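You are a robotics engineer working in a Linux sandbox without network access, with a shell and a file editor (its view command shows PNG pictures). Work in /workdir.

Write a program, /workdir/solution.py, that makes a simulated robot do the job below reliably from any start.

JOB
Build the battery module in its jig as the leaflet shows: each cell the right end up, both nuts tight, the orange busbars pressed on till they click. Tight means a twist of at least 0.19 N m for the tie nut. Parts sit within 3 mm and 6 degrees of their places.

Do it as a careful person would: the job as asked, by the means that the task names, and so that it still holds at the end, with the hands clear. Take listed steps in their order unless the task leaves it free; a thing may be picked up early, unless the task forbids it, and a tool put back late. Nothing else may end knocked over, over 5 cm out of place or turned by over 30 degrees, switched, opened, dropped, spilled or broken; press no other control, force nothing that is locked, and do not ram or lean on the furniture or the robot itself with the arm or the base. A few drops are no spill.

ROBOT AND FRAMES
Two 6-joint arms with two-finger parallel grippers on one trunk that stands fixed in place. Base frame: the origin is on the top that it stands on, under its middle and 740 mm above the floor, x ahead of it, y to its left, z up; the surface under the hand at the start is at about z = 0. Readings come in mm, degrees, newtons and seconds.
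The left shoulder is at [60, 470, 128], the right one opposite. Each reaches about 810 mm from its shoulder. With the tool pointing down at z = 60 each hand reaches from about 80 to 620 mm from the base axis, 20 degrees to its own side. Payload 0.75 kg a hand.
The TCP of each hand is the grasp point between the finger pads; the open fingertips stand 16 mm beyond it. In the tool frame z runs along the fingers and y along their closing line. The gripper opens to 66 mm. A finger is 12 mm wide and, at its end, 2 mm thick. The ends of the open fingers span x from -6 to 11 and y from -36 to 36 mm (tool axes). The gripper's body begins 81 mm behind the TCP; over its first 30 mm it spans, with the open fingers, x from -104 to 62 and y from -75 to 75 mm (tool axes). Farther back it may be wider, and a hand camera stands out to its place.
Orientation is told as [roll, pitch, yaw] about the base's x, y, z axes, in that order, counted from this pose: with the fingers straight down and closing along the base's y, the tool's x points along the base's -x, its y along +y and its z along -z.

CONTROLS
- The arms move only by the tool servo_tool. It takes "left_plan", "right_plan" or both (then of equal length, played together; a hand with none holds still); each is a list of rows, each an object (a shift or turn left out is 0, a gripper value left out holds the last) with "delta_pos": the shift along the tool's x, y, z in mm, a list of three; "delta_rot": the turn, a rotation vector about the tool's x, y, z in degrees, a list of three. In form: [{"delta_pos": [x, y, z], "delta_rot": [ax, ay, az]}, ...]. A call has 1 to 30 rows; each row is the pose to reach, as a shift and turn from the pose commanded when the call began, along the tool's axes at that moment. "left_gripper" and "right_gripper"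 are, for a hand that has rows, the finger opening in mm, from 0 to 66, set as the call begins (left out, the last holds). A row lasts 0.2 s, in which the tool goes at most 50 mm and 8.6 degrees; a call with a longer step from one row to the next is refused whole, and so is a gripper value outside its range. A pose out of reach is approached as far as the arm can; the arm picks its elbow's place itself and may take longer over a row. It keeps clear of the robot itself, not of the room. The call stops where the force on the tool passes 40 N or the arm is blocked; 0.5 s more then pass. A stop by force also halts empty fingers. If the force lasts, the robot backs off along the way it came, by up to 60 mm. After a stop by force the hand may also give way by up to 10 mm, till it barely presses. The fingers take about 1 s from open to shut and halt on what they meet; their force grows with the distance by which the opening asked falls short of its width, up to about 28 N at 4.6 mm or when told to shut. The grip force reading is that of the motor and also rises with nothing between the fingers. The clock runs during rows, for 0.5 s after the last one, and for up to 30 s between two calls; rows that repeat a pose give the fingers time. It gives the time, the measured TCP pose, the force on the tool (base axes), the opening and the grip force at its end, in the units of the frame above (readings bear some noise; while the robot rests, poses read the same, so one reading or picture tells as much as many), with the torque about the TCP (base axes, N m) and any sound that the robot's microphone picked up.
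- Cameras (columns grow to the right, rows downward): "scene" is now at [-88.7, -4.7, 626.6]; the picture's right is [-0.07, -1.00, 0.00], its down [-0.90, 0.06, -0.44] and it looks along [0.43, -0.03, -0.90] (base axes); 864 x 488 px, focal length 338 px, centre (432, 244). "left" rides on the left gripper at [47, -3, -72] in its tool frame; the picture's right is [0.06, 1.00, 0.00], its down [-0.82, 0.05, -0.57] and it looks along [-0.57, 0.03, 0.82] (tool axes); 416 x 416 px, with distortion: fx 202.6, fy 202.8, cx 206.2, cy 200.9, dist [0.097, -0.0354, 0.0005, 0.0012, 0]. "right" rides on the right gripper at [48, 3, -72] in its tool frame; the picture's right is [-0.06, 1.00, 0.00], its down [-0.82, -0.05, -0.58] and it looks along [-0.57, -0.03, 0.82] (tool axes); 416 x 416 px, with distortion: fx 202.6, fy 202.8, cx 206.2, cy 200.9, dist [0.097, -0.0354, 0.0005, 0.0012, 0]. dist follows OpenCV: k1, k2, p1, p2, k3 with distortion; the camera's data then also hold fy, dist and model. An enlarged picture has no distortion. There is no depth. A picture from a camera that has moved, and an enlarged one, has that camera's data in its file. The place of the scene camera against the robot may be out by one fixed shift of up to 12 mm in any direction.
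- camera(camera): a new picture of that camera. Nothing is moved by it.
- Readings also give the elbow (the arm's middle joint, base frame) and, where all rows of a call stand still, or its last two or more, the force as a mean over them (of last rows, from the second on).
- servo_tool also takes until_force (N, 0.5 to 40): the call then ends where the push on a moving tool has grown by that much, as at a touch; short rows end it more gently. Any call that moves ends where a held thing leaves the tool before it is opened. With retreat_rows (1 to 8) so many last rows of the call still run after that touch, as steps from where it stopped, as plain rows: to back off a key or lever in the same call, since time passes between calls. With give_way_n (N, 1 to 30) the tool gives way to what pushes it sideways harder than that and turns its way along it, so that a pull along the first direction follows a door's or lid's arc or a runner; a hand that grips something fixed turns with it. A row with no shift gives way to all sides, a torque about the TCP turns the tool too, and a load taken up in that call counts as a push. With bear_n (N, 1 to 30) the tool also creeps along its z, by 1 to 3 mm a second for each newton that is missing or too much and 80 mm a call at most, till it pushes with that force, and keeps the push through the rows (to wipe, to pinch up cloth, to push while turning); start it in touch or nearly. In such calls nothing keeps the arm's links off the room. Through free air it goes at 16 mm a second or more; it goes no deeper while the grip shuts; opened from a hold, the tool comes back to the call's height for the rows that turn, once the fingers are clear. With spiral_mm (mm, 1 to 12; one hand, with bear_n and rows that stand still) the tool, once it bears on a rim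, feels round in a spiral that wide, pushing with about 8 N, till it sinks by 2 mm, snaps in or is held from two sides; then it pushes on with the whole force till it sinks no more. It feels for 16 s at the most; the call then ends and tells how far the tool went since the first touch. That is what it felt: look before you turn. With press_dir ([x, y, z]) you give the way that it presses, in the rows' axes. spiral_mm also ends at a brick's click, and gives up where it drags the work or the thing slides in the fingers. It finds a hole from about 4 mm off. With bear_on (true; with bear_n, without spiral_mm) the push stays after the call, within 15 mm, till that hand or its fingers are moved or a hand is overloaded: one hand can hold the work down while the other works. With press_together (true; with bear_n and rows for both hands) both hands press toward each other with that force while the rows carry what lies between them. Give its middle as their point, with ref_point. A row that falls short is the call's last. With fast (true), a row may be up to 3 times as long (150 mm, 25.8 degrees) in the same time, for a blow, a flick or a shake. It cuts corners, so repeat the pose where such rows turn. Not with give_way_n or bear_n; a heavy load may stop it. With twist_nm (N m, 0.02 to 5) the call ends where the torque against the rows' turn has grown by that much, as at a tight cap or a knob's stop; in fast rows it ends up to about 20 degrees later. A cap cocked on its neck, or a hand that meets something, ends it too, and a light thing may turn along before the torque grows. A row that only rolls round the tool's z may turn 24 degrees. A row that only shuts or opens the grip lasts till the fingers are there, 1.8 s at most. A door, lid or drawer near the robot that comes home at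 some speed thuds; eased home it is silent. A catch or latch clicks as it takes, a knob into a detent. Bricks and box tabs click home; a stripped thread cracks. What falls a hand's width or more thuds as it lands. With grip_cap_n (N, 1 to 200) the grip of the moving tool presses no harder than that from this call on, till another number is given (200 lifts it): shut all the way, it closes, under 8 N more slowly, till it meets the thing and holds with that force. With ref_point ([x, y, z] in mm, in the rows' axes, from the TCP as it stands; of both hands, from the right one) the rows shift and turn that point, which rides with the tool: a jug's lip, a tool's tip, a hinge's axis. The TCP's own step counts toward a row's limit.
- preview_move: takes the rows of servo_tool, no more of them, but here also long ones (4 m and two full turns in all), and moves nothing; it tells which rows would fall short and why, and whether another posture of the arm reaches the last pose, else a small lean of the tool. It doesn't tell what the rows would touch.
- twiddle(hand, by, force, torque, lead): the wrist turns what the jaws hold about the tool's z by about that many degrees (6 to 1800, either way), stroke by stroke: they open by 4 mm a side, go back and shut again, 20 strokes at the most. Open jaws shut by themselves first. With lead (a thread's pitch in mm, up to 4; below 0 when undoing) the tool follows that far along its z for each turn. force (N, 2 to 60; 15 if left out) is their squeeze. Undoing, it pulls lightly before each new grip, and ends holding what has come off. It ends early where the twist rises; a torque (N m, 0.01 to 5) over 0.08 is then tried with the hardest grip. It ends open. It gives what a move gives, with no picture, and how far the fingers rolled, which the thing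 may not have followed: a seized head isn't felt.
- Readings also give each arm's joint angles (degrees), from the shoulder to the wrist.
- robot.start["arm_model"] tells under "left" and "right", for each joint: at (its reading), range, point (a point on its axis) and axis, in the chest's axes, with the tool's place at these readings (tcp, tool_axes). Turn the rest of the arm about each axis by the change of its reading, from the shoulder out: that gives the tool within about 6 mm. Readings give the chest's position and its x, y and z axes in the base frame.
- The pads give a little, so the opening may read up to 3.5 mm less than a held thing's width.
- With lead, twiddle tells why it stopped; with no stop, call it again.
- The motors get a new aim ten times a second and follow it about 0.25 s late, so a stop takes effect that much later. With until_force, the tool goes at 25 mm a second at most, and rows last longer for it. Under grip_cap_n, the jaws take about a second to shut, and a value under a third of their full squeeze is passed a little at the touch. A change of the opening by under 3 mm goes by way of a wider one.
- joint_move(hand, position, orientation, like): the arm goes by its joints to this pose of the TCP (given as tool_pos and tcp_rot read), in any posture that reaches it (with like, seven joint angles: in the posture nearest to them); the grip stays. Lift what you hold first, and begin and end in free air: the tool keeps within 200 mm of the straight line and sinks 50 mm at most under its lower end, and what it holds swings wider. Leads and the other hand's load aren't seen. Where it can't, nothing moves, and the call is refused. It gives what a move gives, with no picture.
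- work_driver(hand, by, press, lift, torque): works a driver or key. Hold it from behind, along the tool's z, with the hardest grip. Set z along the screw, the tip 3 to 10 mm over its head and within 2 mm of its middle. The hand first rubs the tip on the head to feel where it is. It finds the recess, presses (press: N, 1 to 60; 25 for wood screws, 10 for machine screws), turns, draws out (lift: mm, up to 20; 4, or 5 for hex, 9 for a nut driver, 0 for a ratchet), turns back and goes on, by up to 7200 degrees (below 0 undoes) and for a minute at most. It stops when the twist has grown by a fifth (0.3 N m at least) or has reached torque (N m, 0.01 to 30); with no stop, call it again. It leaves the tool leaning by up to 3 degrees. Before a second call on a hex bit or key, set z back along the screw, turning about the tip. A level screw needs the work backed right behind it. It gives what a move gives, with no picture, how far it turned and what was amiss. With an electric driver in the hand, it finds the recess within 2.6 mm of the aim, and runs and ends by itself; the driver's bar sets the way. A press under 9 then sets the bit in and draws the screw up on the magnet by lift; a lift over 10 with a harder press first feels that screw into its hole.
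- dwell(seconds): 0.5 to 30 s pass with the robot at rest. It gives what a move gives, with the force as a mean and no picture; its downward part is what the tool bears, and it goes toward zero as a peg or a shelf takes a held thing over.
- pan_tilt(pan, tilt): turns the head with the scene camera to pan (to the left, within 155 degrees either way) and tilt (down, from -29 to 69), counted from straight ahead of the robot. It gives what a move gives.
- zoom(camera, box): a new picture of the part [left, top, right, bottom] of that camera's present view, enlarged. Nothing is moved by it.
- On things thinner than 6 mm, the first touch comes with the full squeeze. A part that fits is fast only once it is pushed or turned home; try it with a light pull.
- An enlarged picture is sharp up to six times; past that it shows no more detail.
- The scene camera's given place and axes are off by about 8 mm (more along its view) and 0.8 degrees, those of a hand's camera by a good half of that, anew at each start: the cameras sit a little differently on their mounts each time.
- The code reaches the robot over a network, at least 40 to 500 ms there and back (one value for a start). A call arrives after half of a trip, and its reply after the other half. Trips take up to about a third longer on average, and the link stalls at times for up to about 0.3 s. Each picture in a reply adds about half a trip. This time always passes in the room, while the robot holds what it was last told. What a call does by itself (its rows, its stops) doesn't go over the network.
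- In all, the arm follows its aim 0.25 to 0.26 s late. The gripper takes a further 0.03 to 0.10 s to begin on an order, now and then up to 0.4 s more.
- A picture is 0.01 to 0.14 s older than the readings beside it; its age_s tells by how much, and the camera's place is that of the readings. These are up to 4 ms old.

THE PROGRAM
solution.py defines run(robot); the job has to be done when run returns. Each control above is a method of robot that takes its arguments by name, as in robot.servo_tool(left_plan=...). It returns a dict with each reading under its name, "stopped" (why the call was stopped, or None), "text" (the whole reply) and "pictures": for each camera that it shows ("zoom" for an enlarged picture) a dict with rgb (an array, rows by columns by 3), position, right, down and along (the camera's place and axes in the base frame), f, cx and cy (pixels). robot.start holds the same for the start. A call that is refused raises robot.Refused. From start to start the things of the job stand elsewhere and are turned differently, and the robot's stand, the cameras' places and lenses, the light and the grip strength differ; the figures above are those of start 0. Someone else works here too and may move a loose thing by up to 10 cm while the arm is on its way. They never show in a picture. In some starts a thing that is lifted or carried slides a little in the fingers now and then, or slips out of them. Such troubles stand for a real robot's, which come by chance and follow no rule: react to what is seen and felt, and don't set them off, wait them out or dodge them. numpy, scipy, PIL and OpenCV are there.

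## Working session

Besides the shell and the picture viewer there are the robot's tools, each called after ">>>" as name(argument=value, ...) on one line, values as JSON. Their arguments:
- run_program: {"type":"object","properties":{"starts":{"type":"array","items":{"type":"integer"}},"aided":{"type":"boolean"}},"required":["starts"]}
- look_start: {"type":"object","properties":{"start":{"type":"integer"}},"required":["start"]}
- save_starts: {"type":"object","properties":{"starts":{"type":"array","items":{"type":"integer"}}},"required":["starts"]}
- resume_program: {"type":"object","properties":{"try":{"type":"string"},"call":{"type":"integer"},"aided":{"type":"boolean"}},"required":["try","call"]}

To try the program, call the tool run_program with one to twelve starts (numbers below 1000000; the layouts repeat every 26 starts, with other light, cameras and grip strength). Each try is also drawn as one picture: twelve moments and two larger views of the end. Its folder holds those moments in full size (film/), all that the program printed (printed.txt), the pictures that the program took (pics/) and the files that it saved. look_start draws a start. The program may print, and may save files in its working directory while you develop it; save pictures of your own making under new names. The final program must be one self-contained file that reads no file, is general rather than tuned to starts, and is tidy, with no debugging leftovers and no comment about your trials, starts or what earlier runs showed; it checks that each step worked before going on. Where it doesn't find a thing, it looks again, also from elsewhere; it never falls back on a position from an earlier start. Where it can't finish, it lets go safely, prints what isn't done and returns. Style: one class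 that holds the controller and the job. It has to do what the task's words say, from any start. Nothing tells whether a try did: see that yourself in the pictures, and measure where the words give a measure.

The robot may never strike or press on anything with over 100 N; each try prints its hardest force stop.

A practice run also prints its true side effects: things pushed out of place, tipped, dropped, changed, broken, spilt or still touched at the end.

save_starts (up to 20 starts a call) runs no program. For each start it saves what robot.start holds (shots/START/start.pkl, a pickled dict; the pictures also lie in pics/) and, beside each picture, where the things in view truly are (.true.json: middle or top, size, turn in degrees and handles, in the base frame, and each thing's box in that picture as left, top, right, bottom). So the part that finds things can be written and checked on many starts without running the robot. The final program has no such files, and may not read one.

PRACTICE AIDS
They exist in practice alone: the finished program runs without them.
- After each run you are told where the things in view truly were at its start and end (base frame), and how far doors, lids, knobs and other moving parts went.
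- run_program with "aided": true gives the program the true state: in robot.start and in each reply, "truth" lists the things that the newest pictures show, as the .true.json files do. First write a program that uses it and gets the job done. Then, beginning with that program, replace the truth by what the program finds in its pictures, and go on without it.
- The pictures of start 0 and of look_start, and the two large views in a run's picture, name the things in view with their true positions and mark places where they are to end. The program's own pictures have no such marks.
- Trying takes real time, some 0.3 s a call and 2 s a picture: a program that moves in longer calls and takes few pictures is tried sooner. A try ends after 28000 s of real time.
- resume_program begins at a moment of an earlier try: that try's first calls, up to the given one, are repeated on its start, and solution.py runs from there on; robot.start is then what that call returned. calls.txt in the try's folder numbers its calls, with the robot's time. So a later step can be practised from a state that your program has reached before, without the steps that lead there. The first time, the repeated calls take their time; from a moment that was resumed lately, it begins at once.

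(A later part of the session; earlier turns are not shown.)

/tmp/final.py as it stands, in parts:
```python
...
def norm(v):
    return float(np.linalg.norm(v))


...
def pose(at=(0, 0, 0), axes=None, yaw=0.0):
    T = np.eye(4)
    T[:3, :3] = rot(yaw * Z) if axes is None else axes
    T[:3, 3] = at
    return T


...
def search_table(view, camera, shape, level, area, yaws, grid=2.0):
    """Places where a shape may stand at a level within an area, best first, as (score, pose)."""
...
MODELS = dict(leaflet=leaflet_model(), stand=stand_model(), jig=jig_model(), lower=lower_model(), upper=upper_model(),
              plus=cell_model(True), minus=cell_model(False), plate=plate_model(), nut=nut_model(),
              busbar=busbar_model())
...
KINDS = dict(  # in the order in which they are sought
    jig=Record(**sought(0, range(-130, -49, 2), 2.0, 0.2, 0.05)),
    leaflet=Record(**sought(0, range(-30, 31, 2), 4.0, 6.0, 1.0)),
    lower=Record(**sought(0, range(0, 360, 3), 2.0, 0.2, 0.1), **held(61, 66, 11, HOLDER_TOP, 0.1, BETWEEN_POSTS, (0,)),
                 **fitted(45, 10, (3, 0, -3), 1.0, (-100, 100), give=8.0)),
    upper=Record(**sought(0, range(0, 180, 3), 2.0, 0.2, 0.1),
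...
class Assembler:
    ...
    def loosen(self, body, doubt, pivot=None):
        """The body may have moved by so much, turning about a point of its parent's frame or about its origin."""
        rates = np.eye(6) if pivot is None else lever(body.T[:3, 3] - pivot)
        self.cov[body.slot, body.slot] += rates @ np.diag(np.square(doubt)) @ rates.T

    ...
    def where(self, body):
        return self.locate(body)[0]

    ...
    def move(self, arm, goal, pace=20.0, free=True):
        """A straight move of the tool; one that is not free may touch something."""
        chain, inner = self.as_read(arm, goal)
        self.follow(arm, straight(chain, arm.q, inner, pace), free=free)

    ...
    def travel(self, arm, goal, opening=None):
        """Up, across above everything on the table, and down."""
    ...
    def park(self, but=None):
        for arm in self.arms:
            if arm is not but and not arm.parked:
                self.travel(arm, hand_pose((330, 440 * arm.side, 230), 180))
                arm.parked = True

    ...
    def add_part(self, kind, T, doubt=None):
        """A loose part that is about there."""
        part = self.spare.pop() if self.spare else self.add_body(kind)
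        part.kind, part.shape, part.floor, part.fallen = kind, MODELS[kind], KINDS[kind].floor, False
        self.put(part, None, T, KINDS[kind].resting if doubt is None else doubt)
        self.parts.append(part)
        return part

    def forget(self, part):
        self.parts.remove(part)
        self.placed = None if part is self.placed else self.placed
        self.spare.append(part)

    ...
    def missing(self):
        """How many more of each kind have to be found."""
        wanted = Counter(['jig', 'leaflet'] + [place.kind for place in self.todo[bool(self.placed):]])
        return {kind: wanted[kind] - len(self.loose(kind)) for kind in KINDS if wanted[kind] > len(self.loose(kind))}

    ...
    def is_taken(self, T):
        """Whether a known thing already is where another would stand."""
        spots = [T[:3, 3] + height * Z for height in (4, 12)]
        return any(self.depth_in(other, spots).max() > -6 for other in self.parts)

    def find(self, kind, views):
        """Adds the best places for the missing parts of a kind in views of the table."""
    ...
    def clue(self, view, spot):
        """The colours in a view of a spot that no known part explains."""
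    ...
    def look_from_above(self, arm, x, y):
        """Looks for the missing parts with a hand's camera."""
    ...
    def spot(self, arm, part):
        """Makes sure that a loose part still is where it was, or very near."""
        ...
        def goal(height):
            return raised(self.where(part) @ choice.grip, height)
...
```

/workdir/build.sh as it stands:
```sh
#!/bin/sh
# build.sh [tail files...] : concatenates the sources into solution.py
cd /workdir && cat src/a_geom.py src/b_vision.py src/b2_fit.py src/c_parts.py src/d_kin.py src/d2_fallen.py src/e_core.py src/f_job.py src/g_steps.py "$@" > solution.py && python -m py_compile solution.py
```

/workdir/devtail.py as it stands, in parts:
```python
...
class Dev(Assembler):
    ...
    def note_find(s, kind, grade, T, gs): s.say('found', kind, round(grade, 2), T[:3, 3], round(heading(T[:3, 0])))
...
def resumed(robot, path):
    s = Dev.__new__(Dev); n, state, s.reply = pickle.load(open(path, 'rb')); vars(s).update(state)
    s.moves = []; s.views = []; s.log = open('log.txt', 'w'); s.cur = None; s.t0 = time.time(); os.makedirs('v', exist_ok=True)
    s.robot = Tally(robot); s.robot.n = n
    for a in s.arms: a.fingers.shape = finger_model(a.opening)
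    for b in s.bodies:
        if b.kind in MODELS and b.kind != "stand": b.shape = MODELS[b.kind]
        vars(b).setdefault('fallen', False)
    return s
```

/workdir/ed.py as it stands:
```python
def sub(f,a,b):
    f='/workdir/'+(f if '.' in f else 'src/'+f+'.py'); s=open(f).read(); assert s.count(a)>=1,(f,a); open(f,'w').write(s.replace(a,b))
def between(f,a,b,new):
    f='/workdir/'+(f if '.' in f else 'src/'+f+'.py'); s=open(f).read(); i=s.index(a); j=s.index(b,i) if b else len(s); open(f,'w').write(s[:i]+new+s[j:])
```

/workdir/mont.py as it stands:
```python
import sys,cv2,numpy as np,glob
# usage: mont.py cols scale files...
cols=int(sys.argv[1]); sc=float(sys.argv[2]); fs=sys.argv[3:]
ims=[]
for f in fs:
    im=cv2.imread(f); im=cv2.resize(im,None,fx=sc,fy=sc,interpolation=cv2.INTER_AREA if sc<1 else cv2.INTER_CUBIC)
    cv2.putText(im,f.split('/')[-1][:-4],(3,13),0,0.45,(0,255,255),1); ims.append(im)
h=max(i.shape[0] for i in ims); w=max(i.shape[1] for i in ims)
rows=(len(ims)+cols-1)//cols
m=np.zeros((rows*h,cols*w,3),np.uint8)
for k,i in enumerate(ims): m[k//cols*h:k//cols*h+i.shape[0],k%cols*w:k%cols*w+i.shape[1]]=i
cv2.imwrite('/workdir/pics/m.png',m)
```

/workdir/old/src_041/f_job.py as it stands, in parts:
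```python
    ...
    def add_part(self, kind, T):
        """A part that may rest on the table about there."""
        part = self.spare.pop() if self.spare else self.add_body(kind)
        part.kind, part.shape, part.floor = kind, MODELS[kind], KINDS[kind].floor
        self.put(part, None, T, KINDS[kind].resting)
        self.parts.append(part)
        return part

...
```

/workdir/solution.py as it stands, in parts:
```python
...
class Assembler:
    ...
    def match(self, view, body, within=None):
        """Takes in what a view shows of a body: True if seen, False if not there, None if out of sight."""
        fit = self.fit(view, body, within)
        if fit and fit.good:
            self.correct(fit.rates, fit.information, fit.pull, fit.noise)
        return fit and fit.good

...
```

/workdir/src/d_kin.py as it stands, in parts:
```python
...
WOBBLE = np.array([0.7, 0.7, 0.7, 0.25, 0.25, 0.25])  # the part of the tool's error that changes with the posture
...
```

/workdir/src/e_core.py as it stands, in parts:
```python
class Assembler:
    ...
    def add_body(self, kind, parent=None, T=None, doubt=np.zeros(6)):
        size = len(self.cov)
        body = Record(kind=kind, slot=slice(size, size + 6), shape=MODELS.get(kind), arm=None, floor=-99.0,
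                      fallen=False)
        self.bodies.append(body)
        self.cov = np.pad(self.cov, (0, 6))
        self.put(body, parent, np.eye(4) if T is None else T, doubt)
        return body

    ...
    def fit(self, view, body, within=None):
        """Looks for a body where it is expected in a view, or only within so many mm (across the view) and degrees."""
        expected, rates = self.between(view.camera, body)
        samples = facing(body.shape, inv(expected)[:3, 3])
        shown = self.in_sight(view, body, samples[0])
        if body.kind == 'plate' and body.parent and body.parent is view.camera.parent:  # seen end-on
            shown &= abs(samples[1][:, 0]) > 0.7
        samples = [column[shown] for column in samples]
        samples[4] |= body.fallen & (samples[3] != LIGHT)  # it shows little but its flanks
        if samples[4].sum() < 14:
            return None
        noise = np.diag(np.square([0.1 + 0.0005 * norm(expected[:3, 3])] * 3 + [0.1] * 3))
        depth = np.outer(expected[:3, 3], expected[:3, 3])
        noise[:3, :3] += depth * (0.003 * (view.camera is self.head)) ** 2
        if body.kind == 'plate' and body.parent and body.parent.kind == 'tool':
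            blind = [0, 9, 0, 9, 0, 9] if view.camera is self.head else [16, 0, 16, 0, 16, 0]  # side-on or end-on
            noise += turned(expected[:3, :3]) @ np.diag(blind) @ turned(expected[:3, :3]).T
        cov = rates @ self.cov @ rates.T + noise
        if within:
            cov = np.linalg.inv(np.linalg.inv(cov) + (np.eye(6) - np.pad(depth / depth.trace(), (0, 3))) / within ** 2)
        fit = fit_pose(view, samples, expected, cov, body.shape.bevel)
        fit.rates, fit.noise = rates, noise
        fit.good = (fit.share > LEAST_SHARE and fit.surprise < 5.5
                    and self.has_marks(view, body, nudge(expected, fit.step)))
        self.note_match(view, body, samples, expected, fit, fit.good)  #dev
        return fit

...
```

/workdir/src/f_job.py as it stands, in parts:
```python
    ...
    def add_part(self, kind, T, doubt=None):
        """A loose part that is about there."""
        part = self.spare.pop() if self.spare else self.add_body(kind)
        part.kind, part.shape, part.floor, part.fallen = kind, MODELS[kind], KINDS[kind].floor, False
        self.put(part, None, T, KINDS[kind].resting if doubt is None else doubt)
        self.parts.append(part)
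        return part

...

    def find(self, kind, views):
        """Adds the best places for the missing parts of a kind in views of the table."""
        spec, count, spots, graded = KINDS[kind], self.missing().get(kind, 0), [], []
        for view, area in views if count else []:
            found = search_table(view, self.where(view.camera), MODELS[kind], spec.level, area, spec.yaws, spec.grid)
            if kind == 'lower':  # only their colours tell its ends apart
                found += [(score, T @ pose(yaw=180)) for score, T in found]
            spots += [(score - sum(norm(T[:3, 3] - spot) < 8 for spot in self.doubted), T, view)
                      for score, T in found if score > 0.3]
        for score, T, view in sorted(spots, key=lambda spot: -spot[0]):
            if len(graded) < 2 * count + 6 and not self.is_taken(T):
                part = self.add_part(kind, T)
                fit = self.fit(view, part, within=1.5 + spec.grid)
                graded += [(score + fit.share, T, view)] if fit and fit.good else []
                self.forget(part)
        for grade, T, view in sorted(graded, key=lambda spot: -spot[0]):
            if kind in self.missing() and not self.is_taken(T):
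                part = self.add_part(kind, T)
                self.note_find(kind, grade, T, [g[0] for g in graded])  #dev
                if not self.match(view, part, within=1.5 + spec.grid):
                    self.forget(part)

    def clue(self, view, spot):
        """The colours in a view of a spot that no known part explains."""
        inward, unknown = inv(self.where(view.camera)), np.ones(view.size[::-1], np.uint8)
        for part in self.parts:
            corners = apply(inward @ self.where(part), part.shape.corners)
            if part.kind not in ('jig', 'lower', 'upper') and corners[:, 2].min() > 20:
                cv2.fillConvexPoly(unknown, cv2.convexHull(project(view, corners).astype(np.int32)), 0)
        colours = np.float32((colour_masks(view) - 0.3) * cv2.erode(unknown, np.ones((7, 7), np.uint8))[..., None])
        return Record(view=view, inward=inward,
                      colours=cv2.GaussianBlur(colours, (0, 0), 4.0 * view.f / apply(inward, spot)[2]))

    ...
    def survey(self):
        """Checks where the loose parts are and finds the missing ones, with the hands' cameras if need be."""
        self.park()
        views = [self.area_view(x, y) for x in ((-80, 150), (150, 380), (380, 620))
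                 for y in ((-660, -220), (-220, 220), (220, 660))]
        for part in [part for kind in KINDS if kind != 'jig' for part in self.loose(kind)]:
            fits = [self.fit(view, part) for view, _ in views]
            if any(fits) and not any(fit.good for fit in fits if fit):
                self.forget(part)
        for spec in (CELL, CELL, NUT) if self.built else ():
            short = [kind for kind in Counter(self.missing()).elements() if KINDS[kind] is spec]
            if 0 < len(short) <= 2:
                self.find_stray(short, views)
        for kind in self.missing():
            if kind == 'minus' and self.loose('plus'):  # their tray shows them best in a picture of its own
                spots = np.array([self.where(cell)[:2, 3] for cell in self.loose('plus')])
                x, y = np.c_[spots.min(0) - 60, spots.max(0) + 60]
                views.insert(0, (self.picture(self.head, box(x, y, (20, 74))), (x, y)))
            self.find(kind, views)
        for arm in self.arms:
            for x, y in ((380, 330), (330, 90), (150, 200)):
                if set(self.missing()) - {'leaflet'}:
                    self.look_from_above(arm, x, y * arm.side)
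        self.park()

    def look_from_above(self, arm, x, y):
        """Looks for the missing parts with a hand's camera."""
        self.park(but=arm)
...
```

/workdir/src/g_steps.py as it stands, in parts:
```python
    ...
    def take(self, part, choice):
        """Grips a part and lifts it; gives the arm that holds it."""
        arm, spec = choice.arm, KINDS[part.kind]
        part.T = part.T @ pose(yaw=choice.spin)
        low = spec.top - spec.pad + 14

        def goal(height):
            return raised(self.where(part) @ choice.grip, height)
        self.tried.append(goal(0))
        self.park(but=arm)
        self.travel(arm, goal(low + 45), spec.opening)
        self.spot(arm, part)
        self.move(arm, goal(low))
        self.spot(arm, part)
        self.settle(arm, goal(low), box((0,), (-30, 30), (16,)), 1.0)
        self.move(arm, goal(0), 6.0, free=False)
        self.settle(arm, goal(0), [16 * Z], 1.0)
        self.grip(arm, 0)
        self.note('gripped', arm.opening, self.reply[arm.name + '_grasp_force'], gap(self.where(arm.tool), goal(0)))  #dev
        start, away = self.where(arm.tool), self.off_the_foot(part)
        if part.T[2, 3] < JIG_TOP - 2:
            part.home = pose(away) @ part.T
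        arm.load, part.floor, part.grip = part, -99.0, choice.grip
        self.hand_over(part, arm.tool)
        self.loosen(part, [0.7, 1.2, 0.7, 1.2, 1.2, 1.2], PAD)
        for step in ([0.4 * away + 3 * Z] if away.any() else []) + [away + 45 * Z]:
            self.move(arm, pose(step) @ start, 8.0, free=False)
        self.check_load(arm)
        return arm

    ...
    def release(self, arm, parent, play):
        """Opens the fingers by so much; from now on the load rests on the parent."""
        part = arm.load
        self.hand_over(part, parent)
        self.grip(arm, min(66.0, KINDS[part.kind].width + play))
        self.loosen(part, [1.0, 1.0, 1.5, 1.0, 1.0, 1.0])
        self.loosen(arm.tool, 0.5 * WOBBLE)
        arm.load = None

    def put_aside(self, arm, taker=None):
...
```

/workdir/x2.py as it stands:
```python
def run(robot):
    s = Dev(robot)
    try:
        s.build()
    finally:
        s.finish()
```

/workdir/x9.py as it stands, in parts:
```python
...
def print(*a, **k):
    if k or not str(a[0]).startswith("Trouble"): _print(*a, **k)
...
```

View /workdir/pics/m.png

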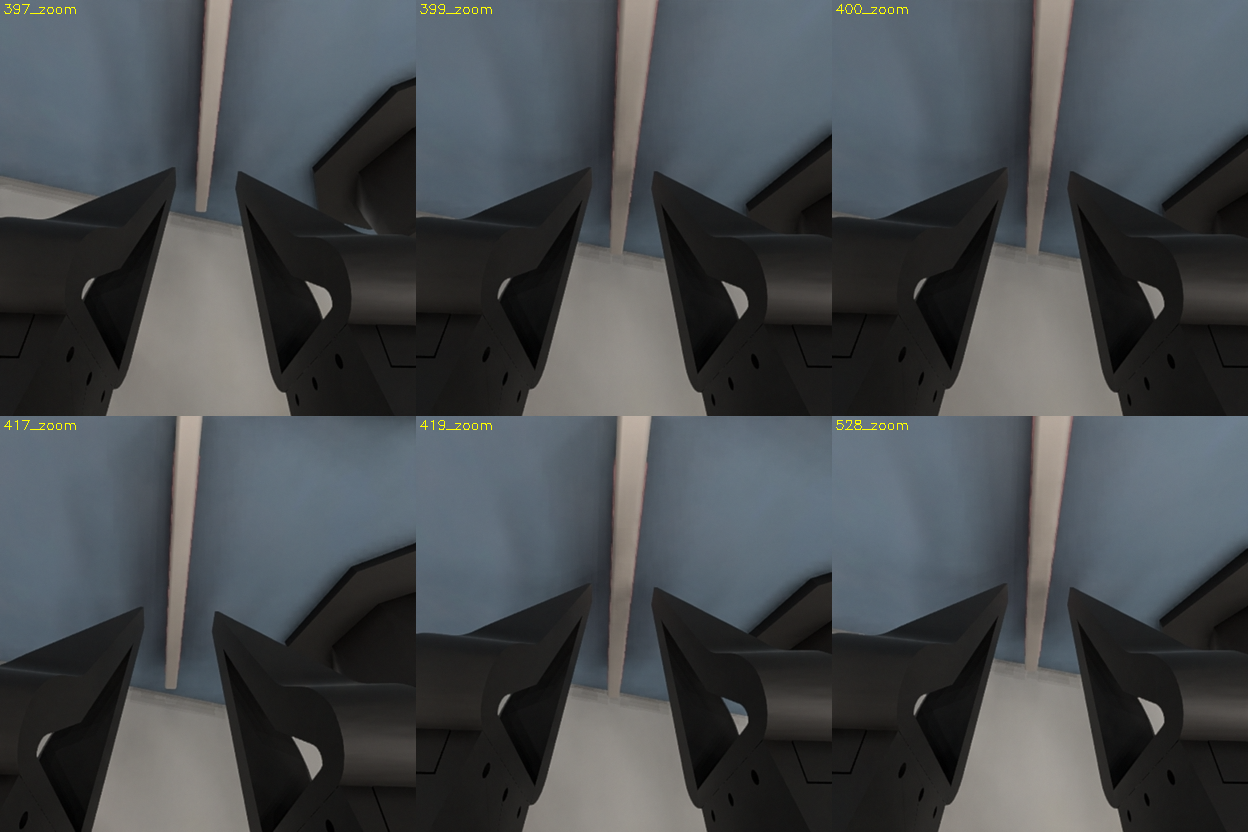

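```bash
cd /workdir && grep -n "LEAST_SHARE" solution.py | head -3; python - <<'EOF'
import glob,re,collections,numpy as np
g=collections.defaultdict(list)
for f in sorted(glob.glob('/workdir/runs/04[1-9]_*/log.txt')+glob.glob('/workdir/runs/05*/log.txt')):
    for l in open(f):
        m=re.match(r'\[(\d+)\] found (\w+) ([-\d.]+) (\[.*\])',l)
        if m: g[m[2]].append((float(m[3]),f.split('/')[3],int(m[1]),m[4]))
for k,v in g.items():
    v.sort(); a=np.array([x[0] for x in v]); print(k,len(a),np.percentile(a,[0,2,10,50,100]).round(2))
    for x in v[:5]: print('    ',x)
EOF
grep -h "MISHAP" runs/04[1-9]_*/log.txt runs/051*/log.txt | sed 's/.*MISHAP//' | sort | uniq -c | sort -rn | head -40
```

```text
603:LEAST_SHARE = 0.5  # of a body's edges that a picture has to show
962:        fit.good = (fit.share > LEAST_SHARE and fit.surprise < 5.5
jig 74 [1.5  1.62 1.68 1.82 1.99]
     (1.5, '047_start140', 15, '[254.  14.   0.]')
     (1.62, '041_start53', 15, '[276.  68.   0.]')
     (1.63, '047_start139', 15, '[234. -26.   0.]')
     (1.64, '041_start52', 15, '[278. -52.   0.]')
     (1.66, '051_start190', 15, '[294.  12.   0.]')
leaflet 76 [1.84 1.86 1.93 1.99 2.  ]
     (1.84, '047_start133', 15, '[528. 172.   0.]')
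     (1.84, '048_start159', 15, '[508. 172.   0.]')
     (1.88, '044_start3', 15, '[516. 160.   0.]')
     (1.89, '051_start185', 15, '[524. 152.   0.]')
     (1.92, '045_start81', 15, '[520. 152.   0.]')
lower 75 [1.34 1.36 1.47 1.54 1.69]
     (1.34, '051_start190', 15, '[ 138. -308.    0.]')
     (1.36, '047_start138', 15, '[ 140. -314.    0.]')
     (1.36, '049_start164', 15, '[ 146. -308.    0.]')
     (1.42, '041_start60', 15, '[ 122. -308.    0.]')
     (1.45, '041_start56', 15, '[ 146. -292.    0.]')
upper 77 [1.84 1.86 1.87 1.94 2.  ]
     (1.84, '045_start79', 15, '[ 304. -266.    0.]')
     (1.85, '047_start142', 15, '[ 342. -376.    0.]')
     (1.86, '048_start157', 15, '[ 308. -266.    0.]')
     (1.86, '049_start158', 15, '[ 324. -436.    0.]')
     (1.86, '050_start158', 15, '[ 324. -436.    0.]')
plus 458 [-0.13  1.78  1.79  1.81  1.95]
     (-0.13, '045_start83', 1057, '[304. 209.   4.]')
     (0.85, '051_start190', 510, '[304. 155.   4.]')
     (0.86, '045_start83', 1035, '[304. 209.   4.]')
     (1.75, '046_start109', 15, '[270. 252.   4.]')
     (1.76, '047_start135', 15, '[223. 338.   4.]')
minus 452 [-2.31  1.38  1.53  1.73  1.83]
     (-2.31, '045_start80', 252, '[180.47 161.91   4.  ]')
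     (-1.28, '045_start80', 220, '[180.27 161.97   4.  ]')
     (-0.32, '045_start80', 188, '[180.03 162.07   4.  ]')
     (0.73, '045_start80', 154, '[179.95 162.99   4.  ]')
     (1.32, '045_start79', 172, '[410.99 327.41   4.  ]')
plate 77 [0.86 1.01 1.84 1.91 1.97]
     (0.86, '051_start185', 527, '[310. 566.   0.]')
     (0.95, '051_start185', 508, '[-76. 288.   0.]')
     (1.06, '050_start162', 504, '[370. 168.   0.]')
     (1.79, '047_start133', 16, '[318. 578.   0.]')
     (1.82, '046_start114', 16, '[354. 446.   0.]')
busbar 224 [1.77 1.79 1.82 1.87 1.99]
     (1.77, '051_start184', 16, '[388. -28.   5.]')
     (1.78, '049_start158', 16, '[398. -40.   5.]')
     (1.78, '049_start166', 16, '[394.   2.   5.]')
     (1.79, '046_start111', 16, '[440. -44.   5.]')
     (1.79, '048_start166', 16, '[394.  84.   5.]')
nut 204 [-19.76 -15.66  -0.68   1.84   1.9 ]
     (-19.76, '049_start166', 1006, '[ 425. -268.    0.]')
     (-18.75, '049_start166', 969, '[ 425. -268.    0.]')
     (-17.7, '049_start166', 932, '[ 425. -268.    0.]')
     (-16.73, '049_start166', 895, '[ 425. -268.    0.]')
     (-15.72, '049_start166', 858, '[ 425. -268.    0.]')
    118  a nut it was set down and needs a new look
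     97  a nut it is not where it was seen
     62  a nut dropped on purpose
     31  a minus-up cell dropped on purpose
     28  a minus-up cell none was found standing
     22  a plus-up cell none was found standing
     22  a nut none was found standing
     20  a plus-up cell dropped on purpose
     20  a minus-up cell the left arm did not get where it was sent
     19  a nut the right arm did not get where it was sent
      9  a minus-up cell it is not where it was seen
      6  a tie nut it is not where it was seen
      4  clearing the hands the left arm did not get where it was sent
      4  a tie nut it is not in the hand
      4  a minus-up cell something is in the way of the left hand
      3  the upper holder none was found
      3  the upper holder it is not where it was seen
      3  a plus-up cell the left arm did not get where it was sent
      3  a plus-up cell it is not where it was seen
      3  a nut it sits badly in the hand
      3  a nut it sat badly in the hand when it was set down
      3  a minus-up cell row 1 steps farther than a row can; nothing moved
      2  the cooling plate it is not where it was seen
      2  clearing the hands row 1 steps farther than a row can; nothing moved
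      2  a nut it is not in the hand
      2  a minus-up cell it is not in the hand
      1  the upper holder it does not sit in its place
      1  the upper holder it catches on its way in
      1  the lower holder the right arm did not get where it was sent
      1  a tie nut it sits badly in the hand
      1  a tie nut it has slipped out of the hand
      1  a plus-up cell it was set down and needs a new look
      1  a plus-up cell it sits badly in the hand
      1  a nut it has slipped out of the hand
      1  a minus-up cell it has turned too far in the hand
      1  a busbar it is not where it was seen
```

```bash
cd /workdir && python - <<'EOF'
from ed import *
sub('e_core', """                      fallen=False)""", """                      fallen=False, end_on=False)""")
sub('e_core', """        if body.kind == 'plate' and body.parent and body.parent is view.camera.parent:  # seen end-on
""", """        if body.end_on and view.camera is not self.head:  # only its long edges are sure to stand out
""")
sub('f_job', """        part.kind, part.shape, part.floor, part.fallen = kind, MODELS[kind], KINDS[kind].floor, False
""", """        part.kind, part.shape, part.floor = kind, MODELS[kind], KINDS[kind].floor
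        part.fallen = part.end_on = False
""")
sub('g_steps', """        self.tried.append(goal(0))
        self.park(but=arm)
        self.travel(arm, goal(low + 45), spec.opening)
        self.spot(arm, part)
        self.move(arm, goal(low))
""", """        self.tried.append(goal(0))
        self.park(but=arm)
        self.travel(arm, goal(low + 45), spec.opening)
        part.end_on = part.kind == 'plate' and len(self.tried) > 1
        self.spot(arm, part)
        self.move(arm, goal(low))
        part.end_on = part.kind == 'plate'
""")
sub('g_steps', """        self.loosen(arm.tool, 0.5 * WOBBLE)
        arm.load = None
""", """        self.loosen(arm.tool, 0.5 * WOBBLE)
        arm.load, part.end_on = None, False
""")
between('f_job', "    def find(self, kind, views):", "    def clue(", '''    def find(self, kind, views, least=SURE_GRADE):
        """Adds the best places for the missing parts of a kind in views of the table, if they earn that grade."""
        spec, count, spots, graded = KINDS[kind], self.missing().get(kind, 0), [], []
        for view, area in views if count else []:
            found = search_table(view, self.where(view.camera), MODELS[kind], spec.level, area, spec.yaws, spec.grid)
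            if kind == 'lower':  # only their colours tell its ends apart
                found += [(score, T @ pose(yaw=180)) for score, T in found]
            spots += [(score, T, view) for score, T in found if score > 0.3]
        for score, T, view in sorted(spots, key=lambda spot: -spot[0]):
            if len(graded) < 2 * count + 6 and not self.is_taken(T):
                part = self.add_part(kind, T)
                fit = self.fit(view, part, within=1.5 + spec.grid)
                if fit and fit.good and score + fit.share > least:
                    doubts = sum(norm(T[:3, 3] - spot) < 8 for spot in self.doubted)
                    graded.append((score + fit.share - 0.3 * doubts, T, view))
                self.forget(part)
        for grade, T, view in sorted(graded, key=lambda spot: -spot[0]):
            if kind in self.missing() and not self.is_taken(T):
                part = self.add_part(kind, T)
                self.note_find(kind, grade, T, [g[0] for g in graded])  #dev
                if not self.match(view, part, within=1.5 + spec.grid):
                    self.forget(part)

''')
sub('f_job', """                    self.look_from_above(arm, x, y * arm.side)
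        self.park()
""", """                    self.look_from_above(arm, x, y * arm.side)
        self.park()
        for kind in self.missing():
            self.find(kind, views, 0.0)
""")
sub('d_kin', "LEAST_SHARE = 0.5  # of a body's edges that a picture has to show\n", "LEAST_SHARE = 0.5  # of a body's edges that a picture has to show\nSURE_GRADE = 1.2  # of 2 at best, for a part that is found; a poorer likeness is the last resort\n")
EOF
sed -i "s/        vars(b).setdefault('fallen', False)/        vars(b).setdefault('fallen', False); vars(b).setdefault('end_on', False)/" devtail.py
cat src/d_kin.py; python mont.py 3 0.62 $(for s in 13 14 15 16 17 18 19 20 21 23 24; do ls runs/055_start$s/film/11_*; done)
```

```text
# ---------------------------------------------------------------- the arms

JOINTS = [0, 1, 3, 4, 5, 6]  # the entries of a joint reading that move
# How far each joint trails its aim, to begin with, by the terms of lag_terms; and how unsure that is.
LAG = np.array([[0, 0, 0.16, 0], [0.09, 0.18, 0.21, 0.1], [0, 0.1, 0.15, 0.05],
                [0, 0, 0.17, 0], [0, 0, 0.2, 0], [0, 0, 0.2, 0]])
LAG_DOUBT = np.array([[0.05, 0, 0.05, 0], [0.3, 0.05, 0.1, 0.03], [0.3, 0.1, 0.1, 0.03],
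                      [0.05, 0.3, 0.05, 0], [0.1, 0.5, 0.05, 0], [0.05, 0, 0.05, 0]])
LEAN_BACK = 14.0  # of the left upper arm, which has a wall behind it
LEAST_BEND = 22.0  # of the elbow
PAD = np.array([2.5, 0.0, 10.0])  # where the fingers hold, in the tool's frame
CREEP, SLIDE = [0.3, 0.1, 0.3, 0.15, 0.7, 0.15], [4.0, 0.3, 4.0, 0.7, 8.0, 0.7]  # how a load may move in the fingers
WOBBLE = np.array([0.7, 0.7, 0.7, 0.25, 0.25, 0.25])  # the part of the tool's error that changes with the posture
WOBBLE_RANGE = 250.0  # over so long a move it changes
FARTHEST = 660.0  # that a hand may go ahead or to the side; the table stands in a corner of the room
CLEAR_HEIGHT = 125.0  # above everything that stands on the table
AWKWARD = 14.0  # a strain from which on a small part is first brought nearer
TRIES = 10
LEAST_SHARE = 0.5  # of a body's edges that a picture has to show
SURE_GRADE = 1.2  # of 2 at best, for a part that is found; a poorer likeness is the last resort


def make_chain(description, chest, lean_back):
    def column(key):
        return np.array(description[key], float)[JOINTS]
    low, high = column('range').T + [[3.0], [-3.0]]
    low[1:3] = -lean_back, LEAST_BEND
    axes = Rotation.from_matrix(np.array(description['tool_axes']).T).as_matrix()
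    return Record(rest=column('at'), low=low, high=high, points=column('point') + chest,
                  axes=column('axis') / np.linalg.norm(column('axis'), axis=1, keepdims=True),
                  tool=pose(np.add(description['tcp'], chest), axes))


def forward(chain, q):
    """The tool's pose at these joint angles, and its step for a degree of each joint."""
    T, points, axes = np.eye(4), [], []
    for point, axis, angle in zip(chain.points, chain.axes, q - chain.rest):
        points.append(apply(T, point))
        axes.append(T[:3, :3] @ axis)
        R = rot(axis * angle)
        T = T @ pose(point - R @ point, R)
    T = T @ chain.tool
    return T, np.c_[np.cross(axes, T[:3, 3] - points) * RAD, axes].T


def lag_terms(chain, q, ways, mass):
    """What a joint's lag is made of: a constant, the weight it bears, and friction, which grows with that weight."""
    T, rates = forward(chain, q)
    weight = sum(share * (lever(-back * T[:3, 2]) @ rates)[2] for share, back in ((0.3, 200), (1.0, 110), (mass, 0)))
    weight = weight / (100 * RAD) - 1.2 * np.sin((q[1] + 11.3) * RAD) * (np.arange(6) == 1)
    return np.c_[np.ones(6), weight, ways, ways * abs(weight)]


def inverse(chain, goal, q):
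    """Joint angles near q that bring the tool as near to the goal as the joints' ranges let it come."""
    for _ in range(25):
        T, rates = forward(chain, q)
        miss, free = gap(goal, T), np.ones(6, bool)
        for _ in range(2):
            step = np.linalg.solve((rates * free).T @ (rates * free) + 1e-3 * np.eye(6), (rates * free).T @ miss)
            free &= ~((q <= chain.low) & (step < 0) | (q >= chain.high) & (step > 0))
        q = np.clip(q + step / max(1.0, abs(step).max() / 15), chain.low, chain.high)
        if abs(step).max() < 2e-3:
            break
    return q


def posture(chain, goal):
    """Joint angles for a goal, with the elbow up and the wrist not flipped."""
    q = np.array([0.0, 15.0, 80.0, 0.0, 85.0, 0.0])
    now, wanted = (heading(apply(T, -200 * Z) - chain.points[0]) for T in (forward(chain, q)[0], goal))
    q[0] = wrap(wanted - now) * chain.axes[0, 2]
    T, rates = forward(chain, q)
    q[5] = wrap(heading(goal[:3, 1]) - heading(T[:3, 1])) * rates[5, 5]
    return inverse(chain, goal, np.clip(q, chain.low, chain.high))


def straight(chain, q, goal, pace):
    """Joint angles along a straight move, `pace` mm apart at most."""
    start = forward(chain, q)[0]
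    step, path = gap(goal, start), [q]
    count = int(max(norm(step[:3]) / pace, norm(step[3:]) / 4)) + 1
    for share in np.arange(1, count + 1) / count:
        path.append(inverse(chain, nudge(start, share * step), path[-1]))
    return path[1:]


def swing(chain, start, end, underside):
    """Joint angles along a free move on which the points `underside` sink no lower than at its ends."""
    def lowest(T):
        return apply(T, underside)[:, 2].min()
    A, B = forward(chain, start)[0], forward(chain, end)[0]
    count = int(max(norm(A[:3, 3] - B[:3, 3]) / 30, abs(end - start).max() / 6)) + 1
    path = []
    for share in np.arange(1, count + 1) / count:
        q = start + share * (end - start)
        T = forward(chain, q)[0]
        path.append(inverse(chain, raised(T, (1 - share) * lowest(A) + share * lowest(B) - lowest(T)), q))
    return path


def within_steps(chain, aims):
    """The joint aims that follow the first, with more put in where a row would be too long."""
    filled = []
    for before, after in zip(aims, aims[1:]):
        step = gap(forward(chain, after)[0], forward(chain, before)[0])
        count = int(max(norm(step[:3]) / 46, norm(step[3:]) / 8)) + 1
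        filled += [before + (after - before) * k / count for k in range(1, count + 1)]
    return filled


def read_pose(reply, name):
    axes = Rotation.from_euler('xyz', reply[name + '_tcp_rot'], degrees=True).as_matrix() @ DOWN
    return pose(reply[name + '_tool_pos'], axes)


def row(shift=(0, 0, 0), turn=(0, 0, 0)):
    return {'delta_pos': [float(v) for v in shift], 'delta_rot': [float(v) for v in turn]}


def hand_pose(at, yaw, tilt=0.0):
    """The tool at a point with its camera toward yaw; a tilt leans the wrist toward that side."""
    return pose(at, rot((yaw + 180) * Z) @ DOWN @ rot(-tilt * Y))


def grip_pose(kind, side, tilt=0.0, shift=0.0):
    """The tool in the frame of a part that it holds.  A nut has to be on the tool's own axis."""
    return pose(yaw=side) @ hand_pose((shift, 0, KINDS[kind].pad), 0, tilt) @ pose(-PAD * (kind != 'nut', 1, 1))


def finger_points(opening):
    """Points on the backs of the two fingers, in the tool's frame."""
    wedge = [(3 + x * (5 + 0.28 * back), 1.8 + 0.42 * back, 16 - back) for x in (-1, 0, 1) for back in range(0, 53, 13)]
    points = np.vstack([wedge, box((-27, -7, 13, 33), (6, 27), (-38, -58))]) + opening / 2 * Y
    return np.vstack([points, points * (1, -1, 1)])


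def is_small(part):
    return np.ptp(part.shape.corners[:, 0]) < 60


HAND = np.array([(x, y, -81.0) for x in (-104, -80, -55, -30, 0, 30, 62) for y in (-75, -50, -25, 0, 25, 50, 75)]
                + [(x, y, -60.0) for x in (35, 62) for y in (-15, 15)]
                + [(x, y, -38.0) for x in (-27, 33) for y in (-60, 60)]
                + [(x, y, z) for x in (-45, 45) for y in (-45, 45) for z in (-130.0, -180.0, -230.0)])
```

View /workdir/pics/m.png

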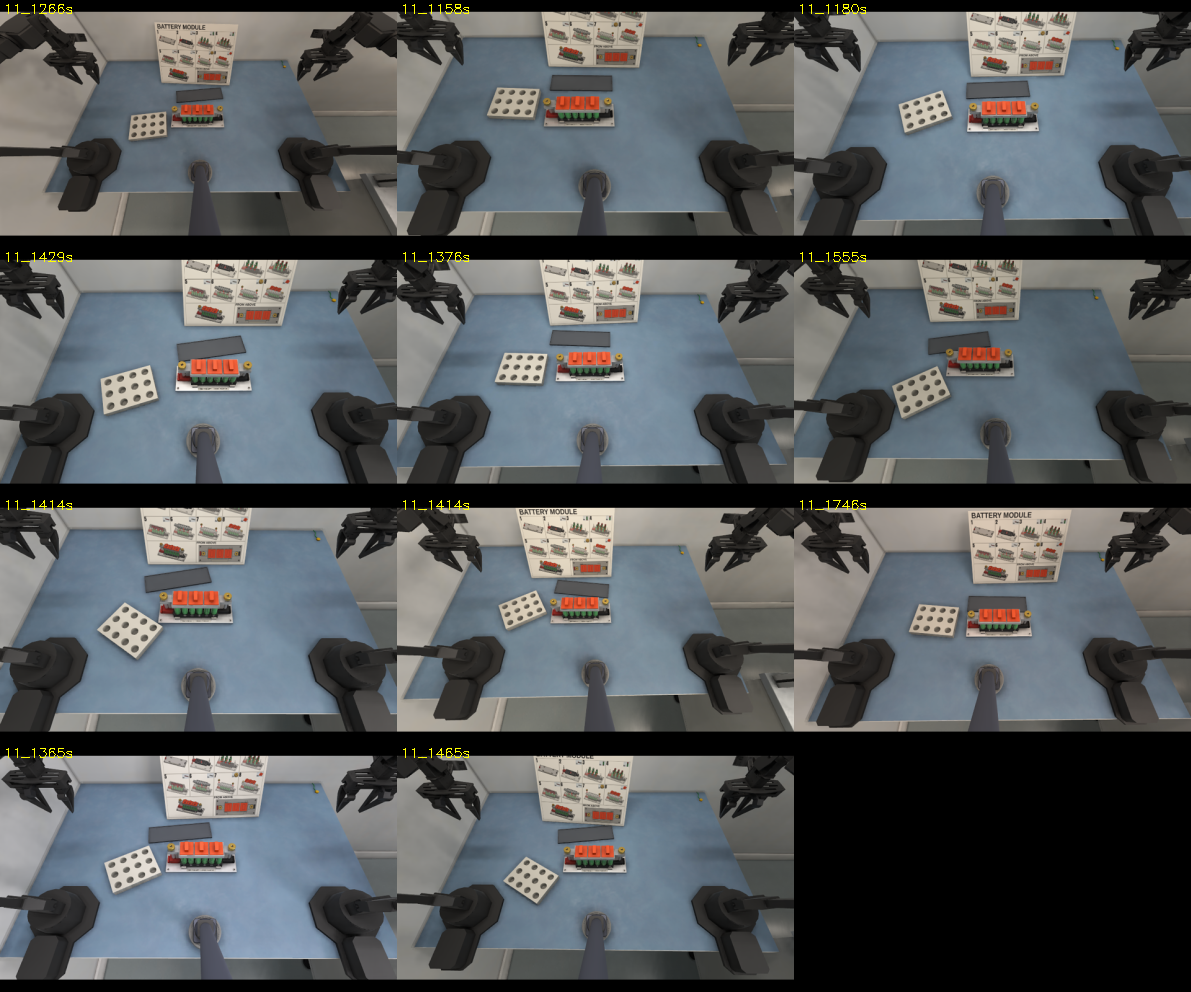

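```bash
cd /workdir && ./build.sh devtail.py x2.py
```

```text
(no output)
```

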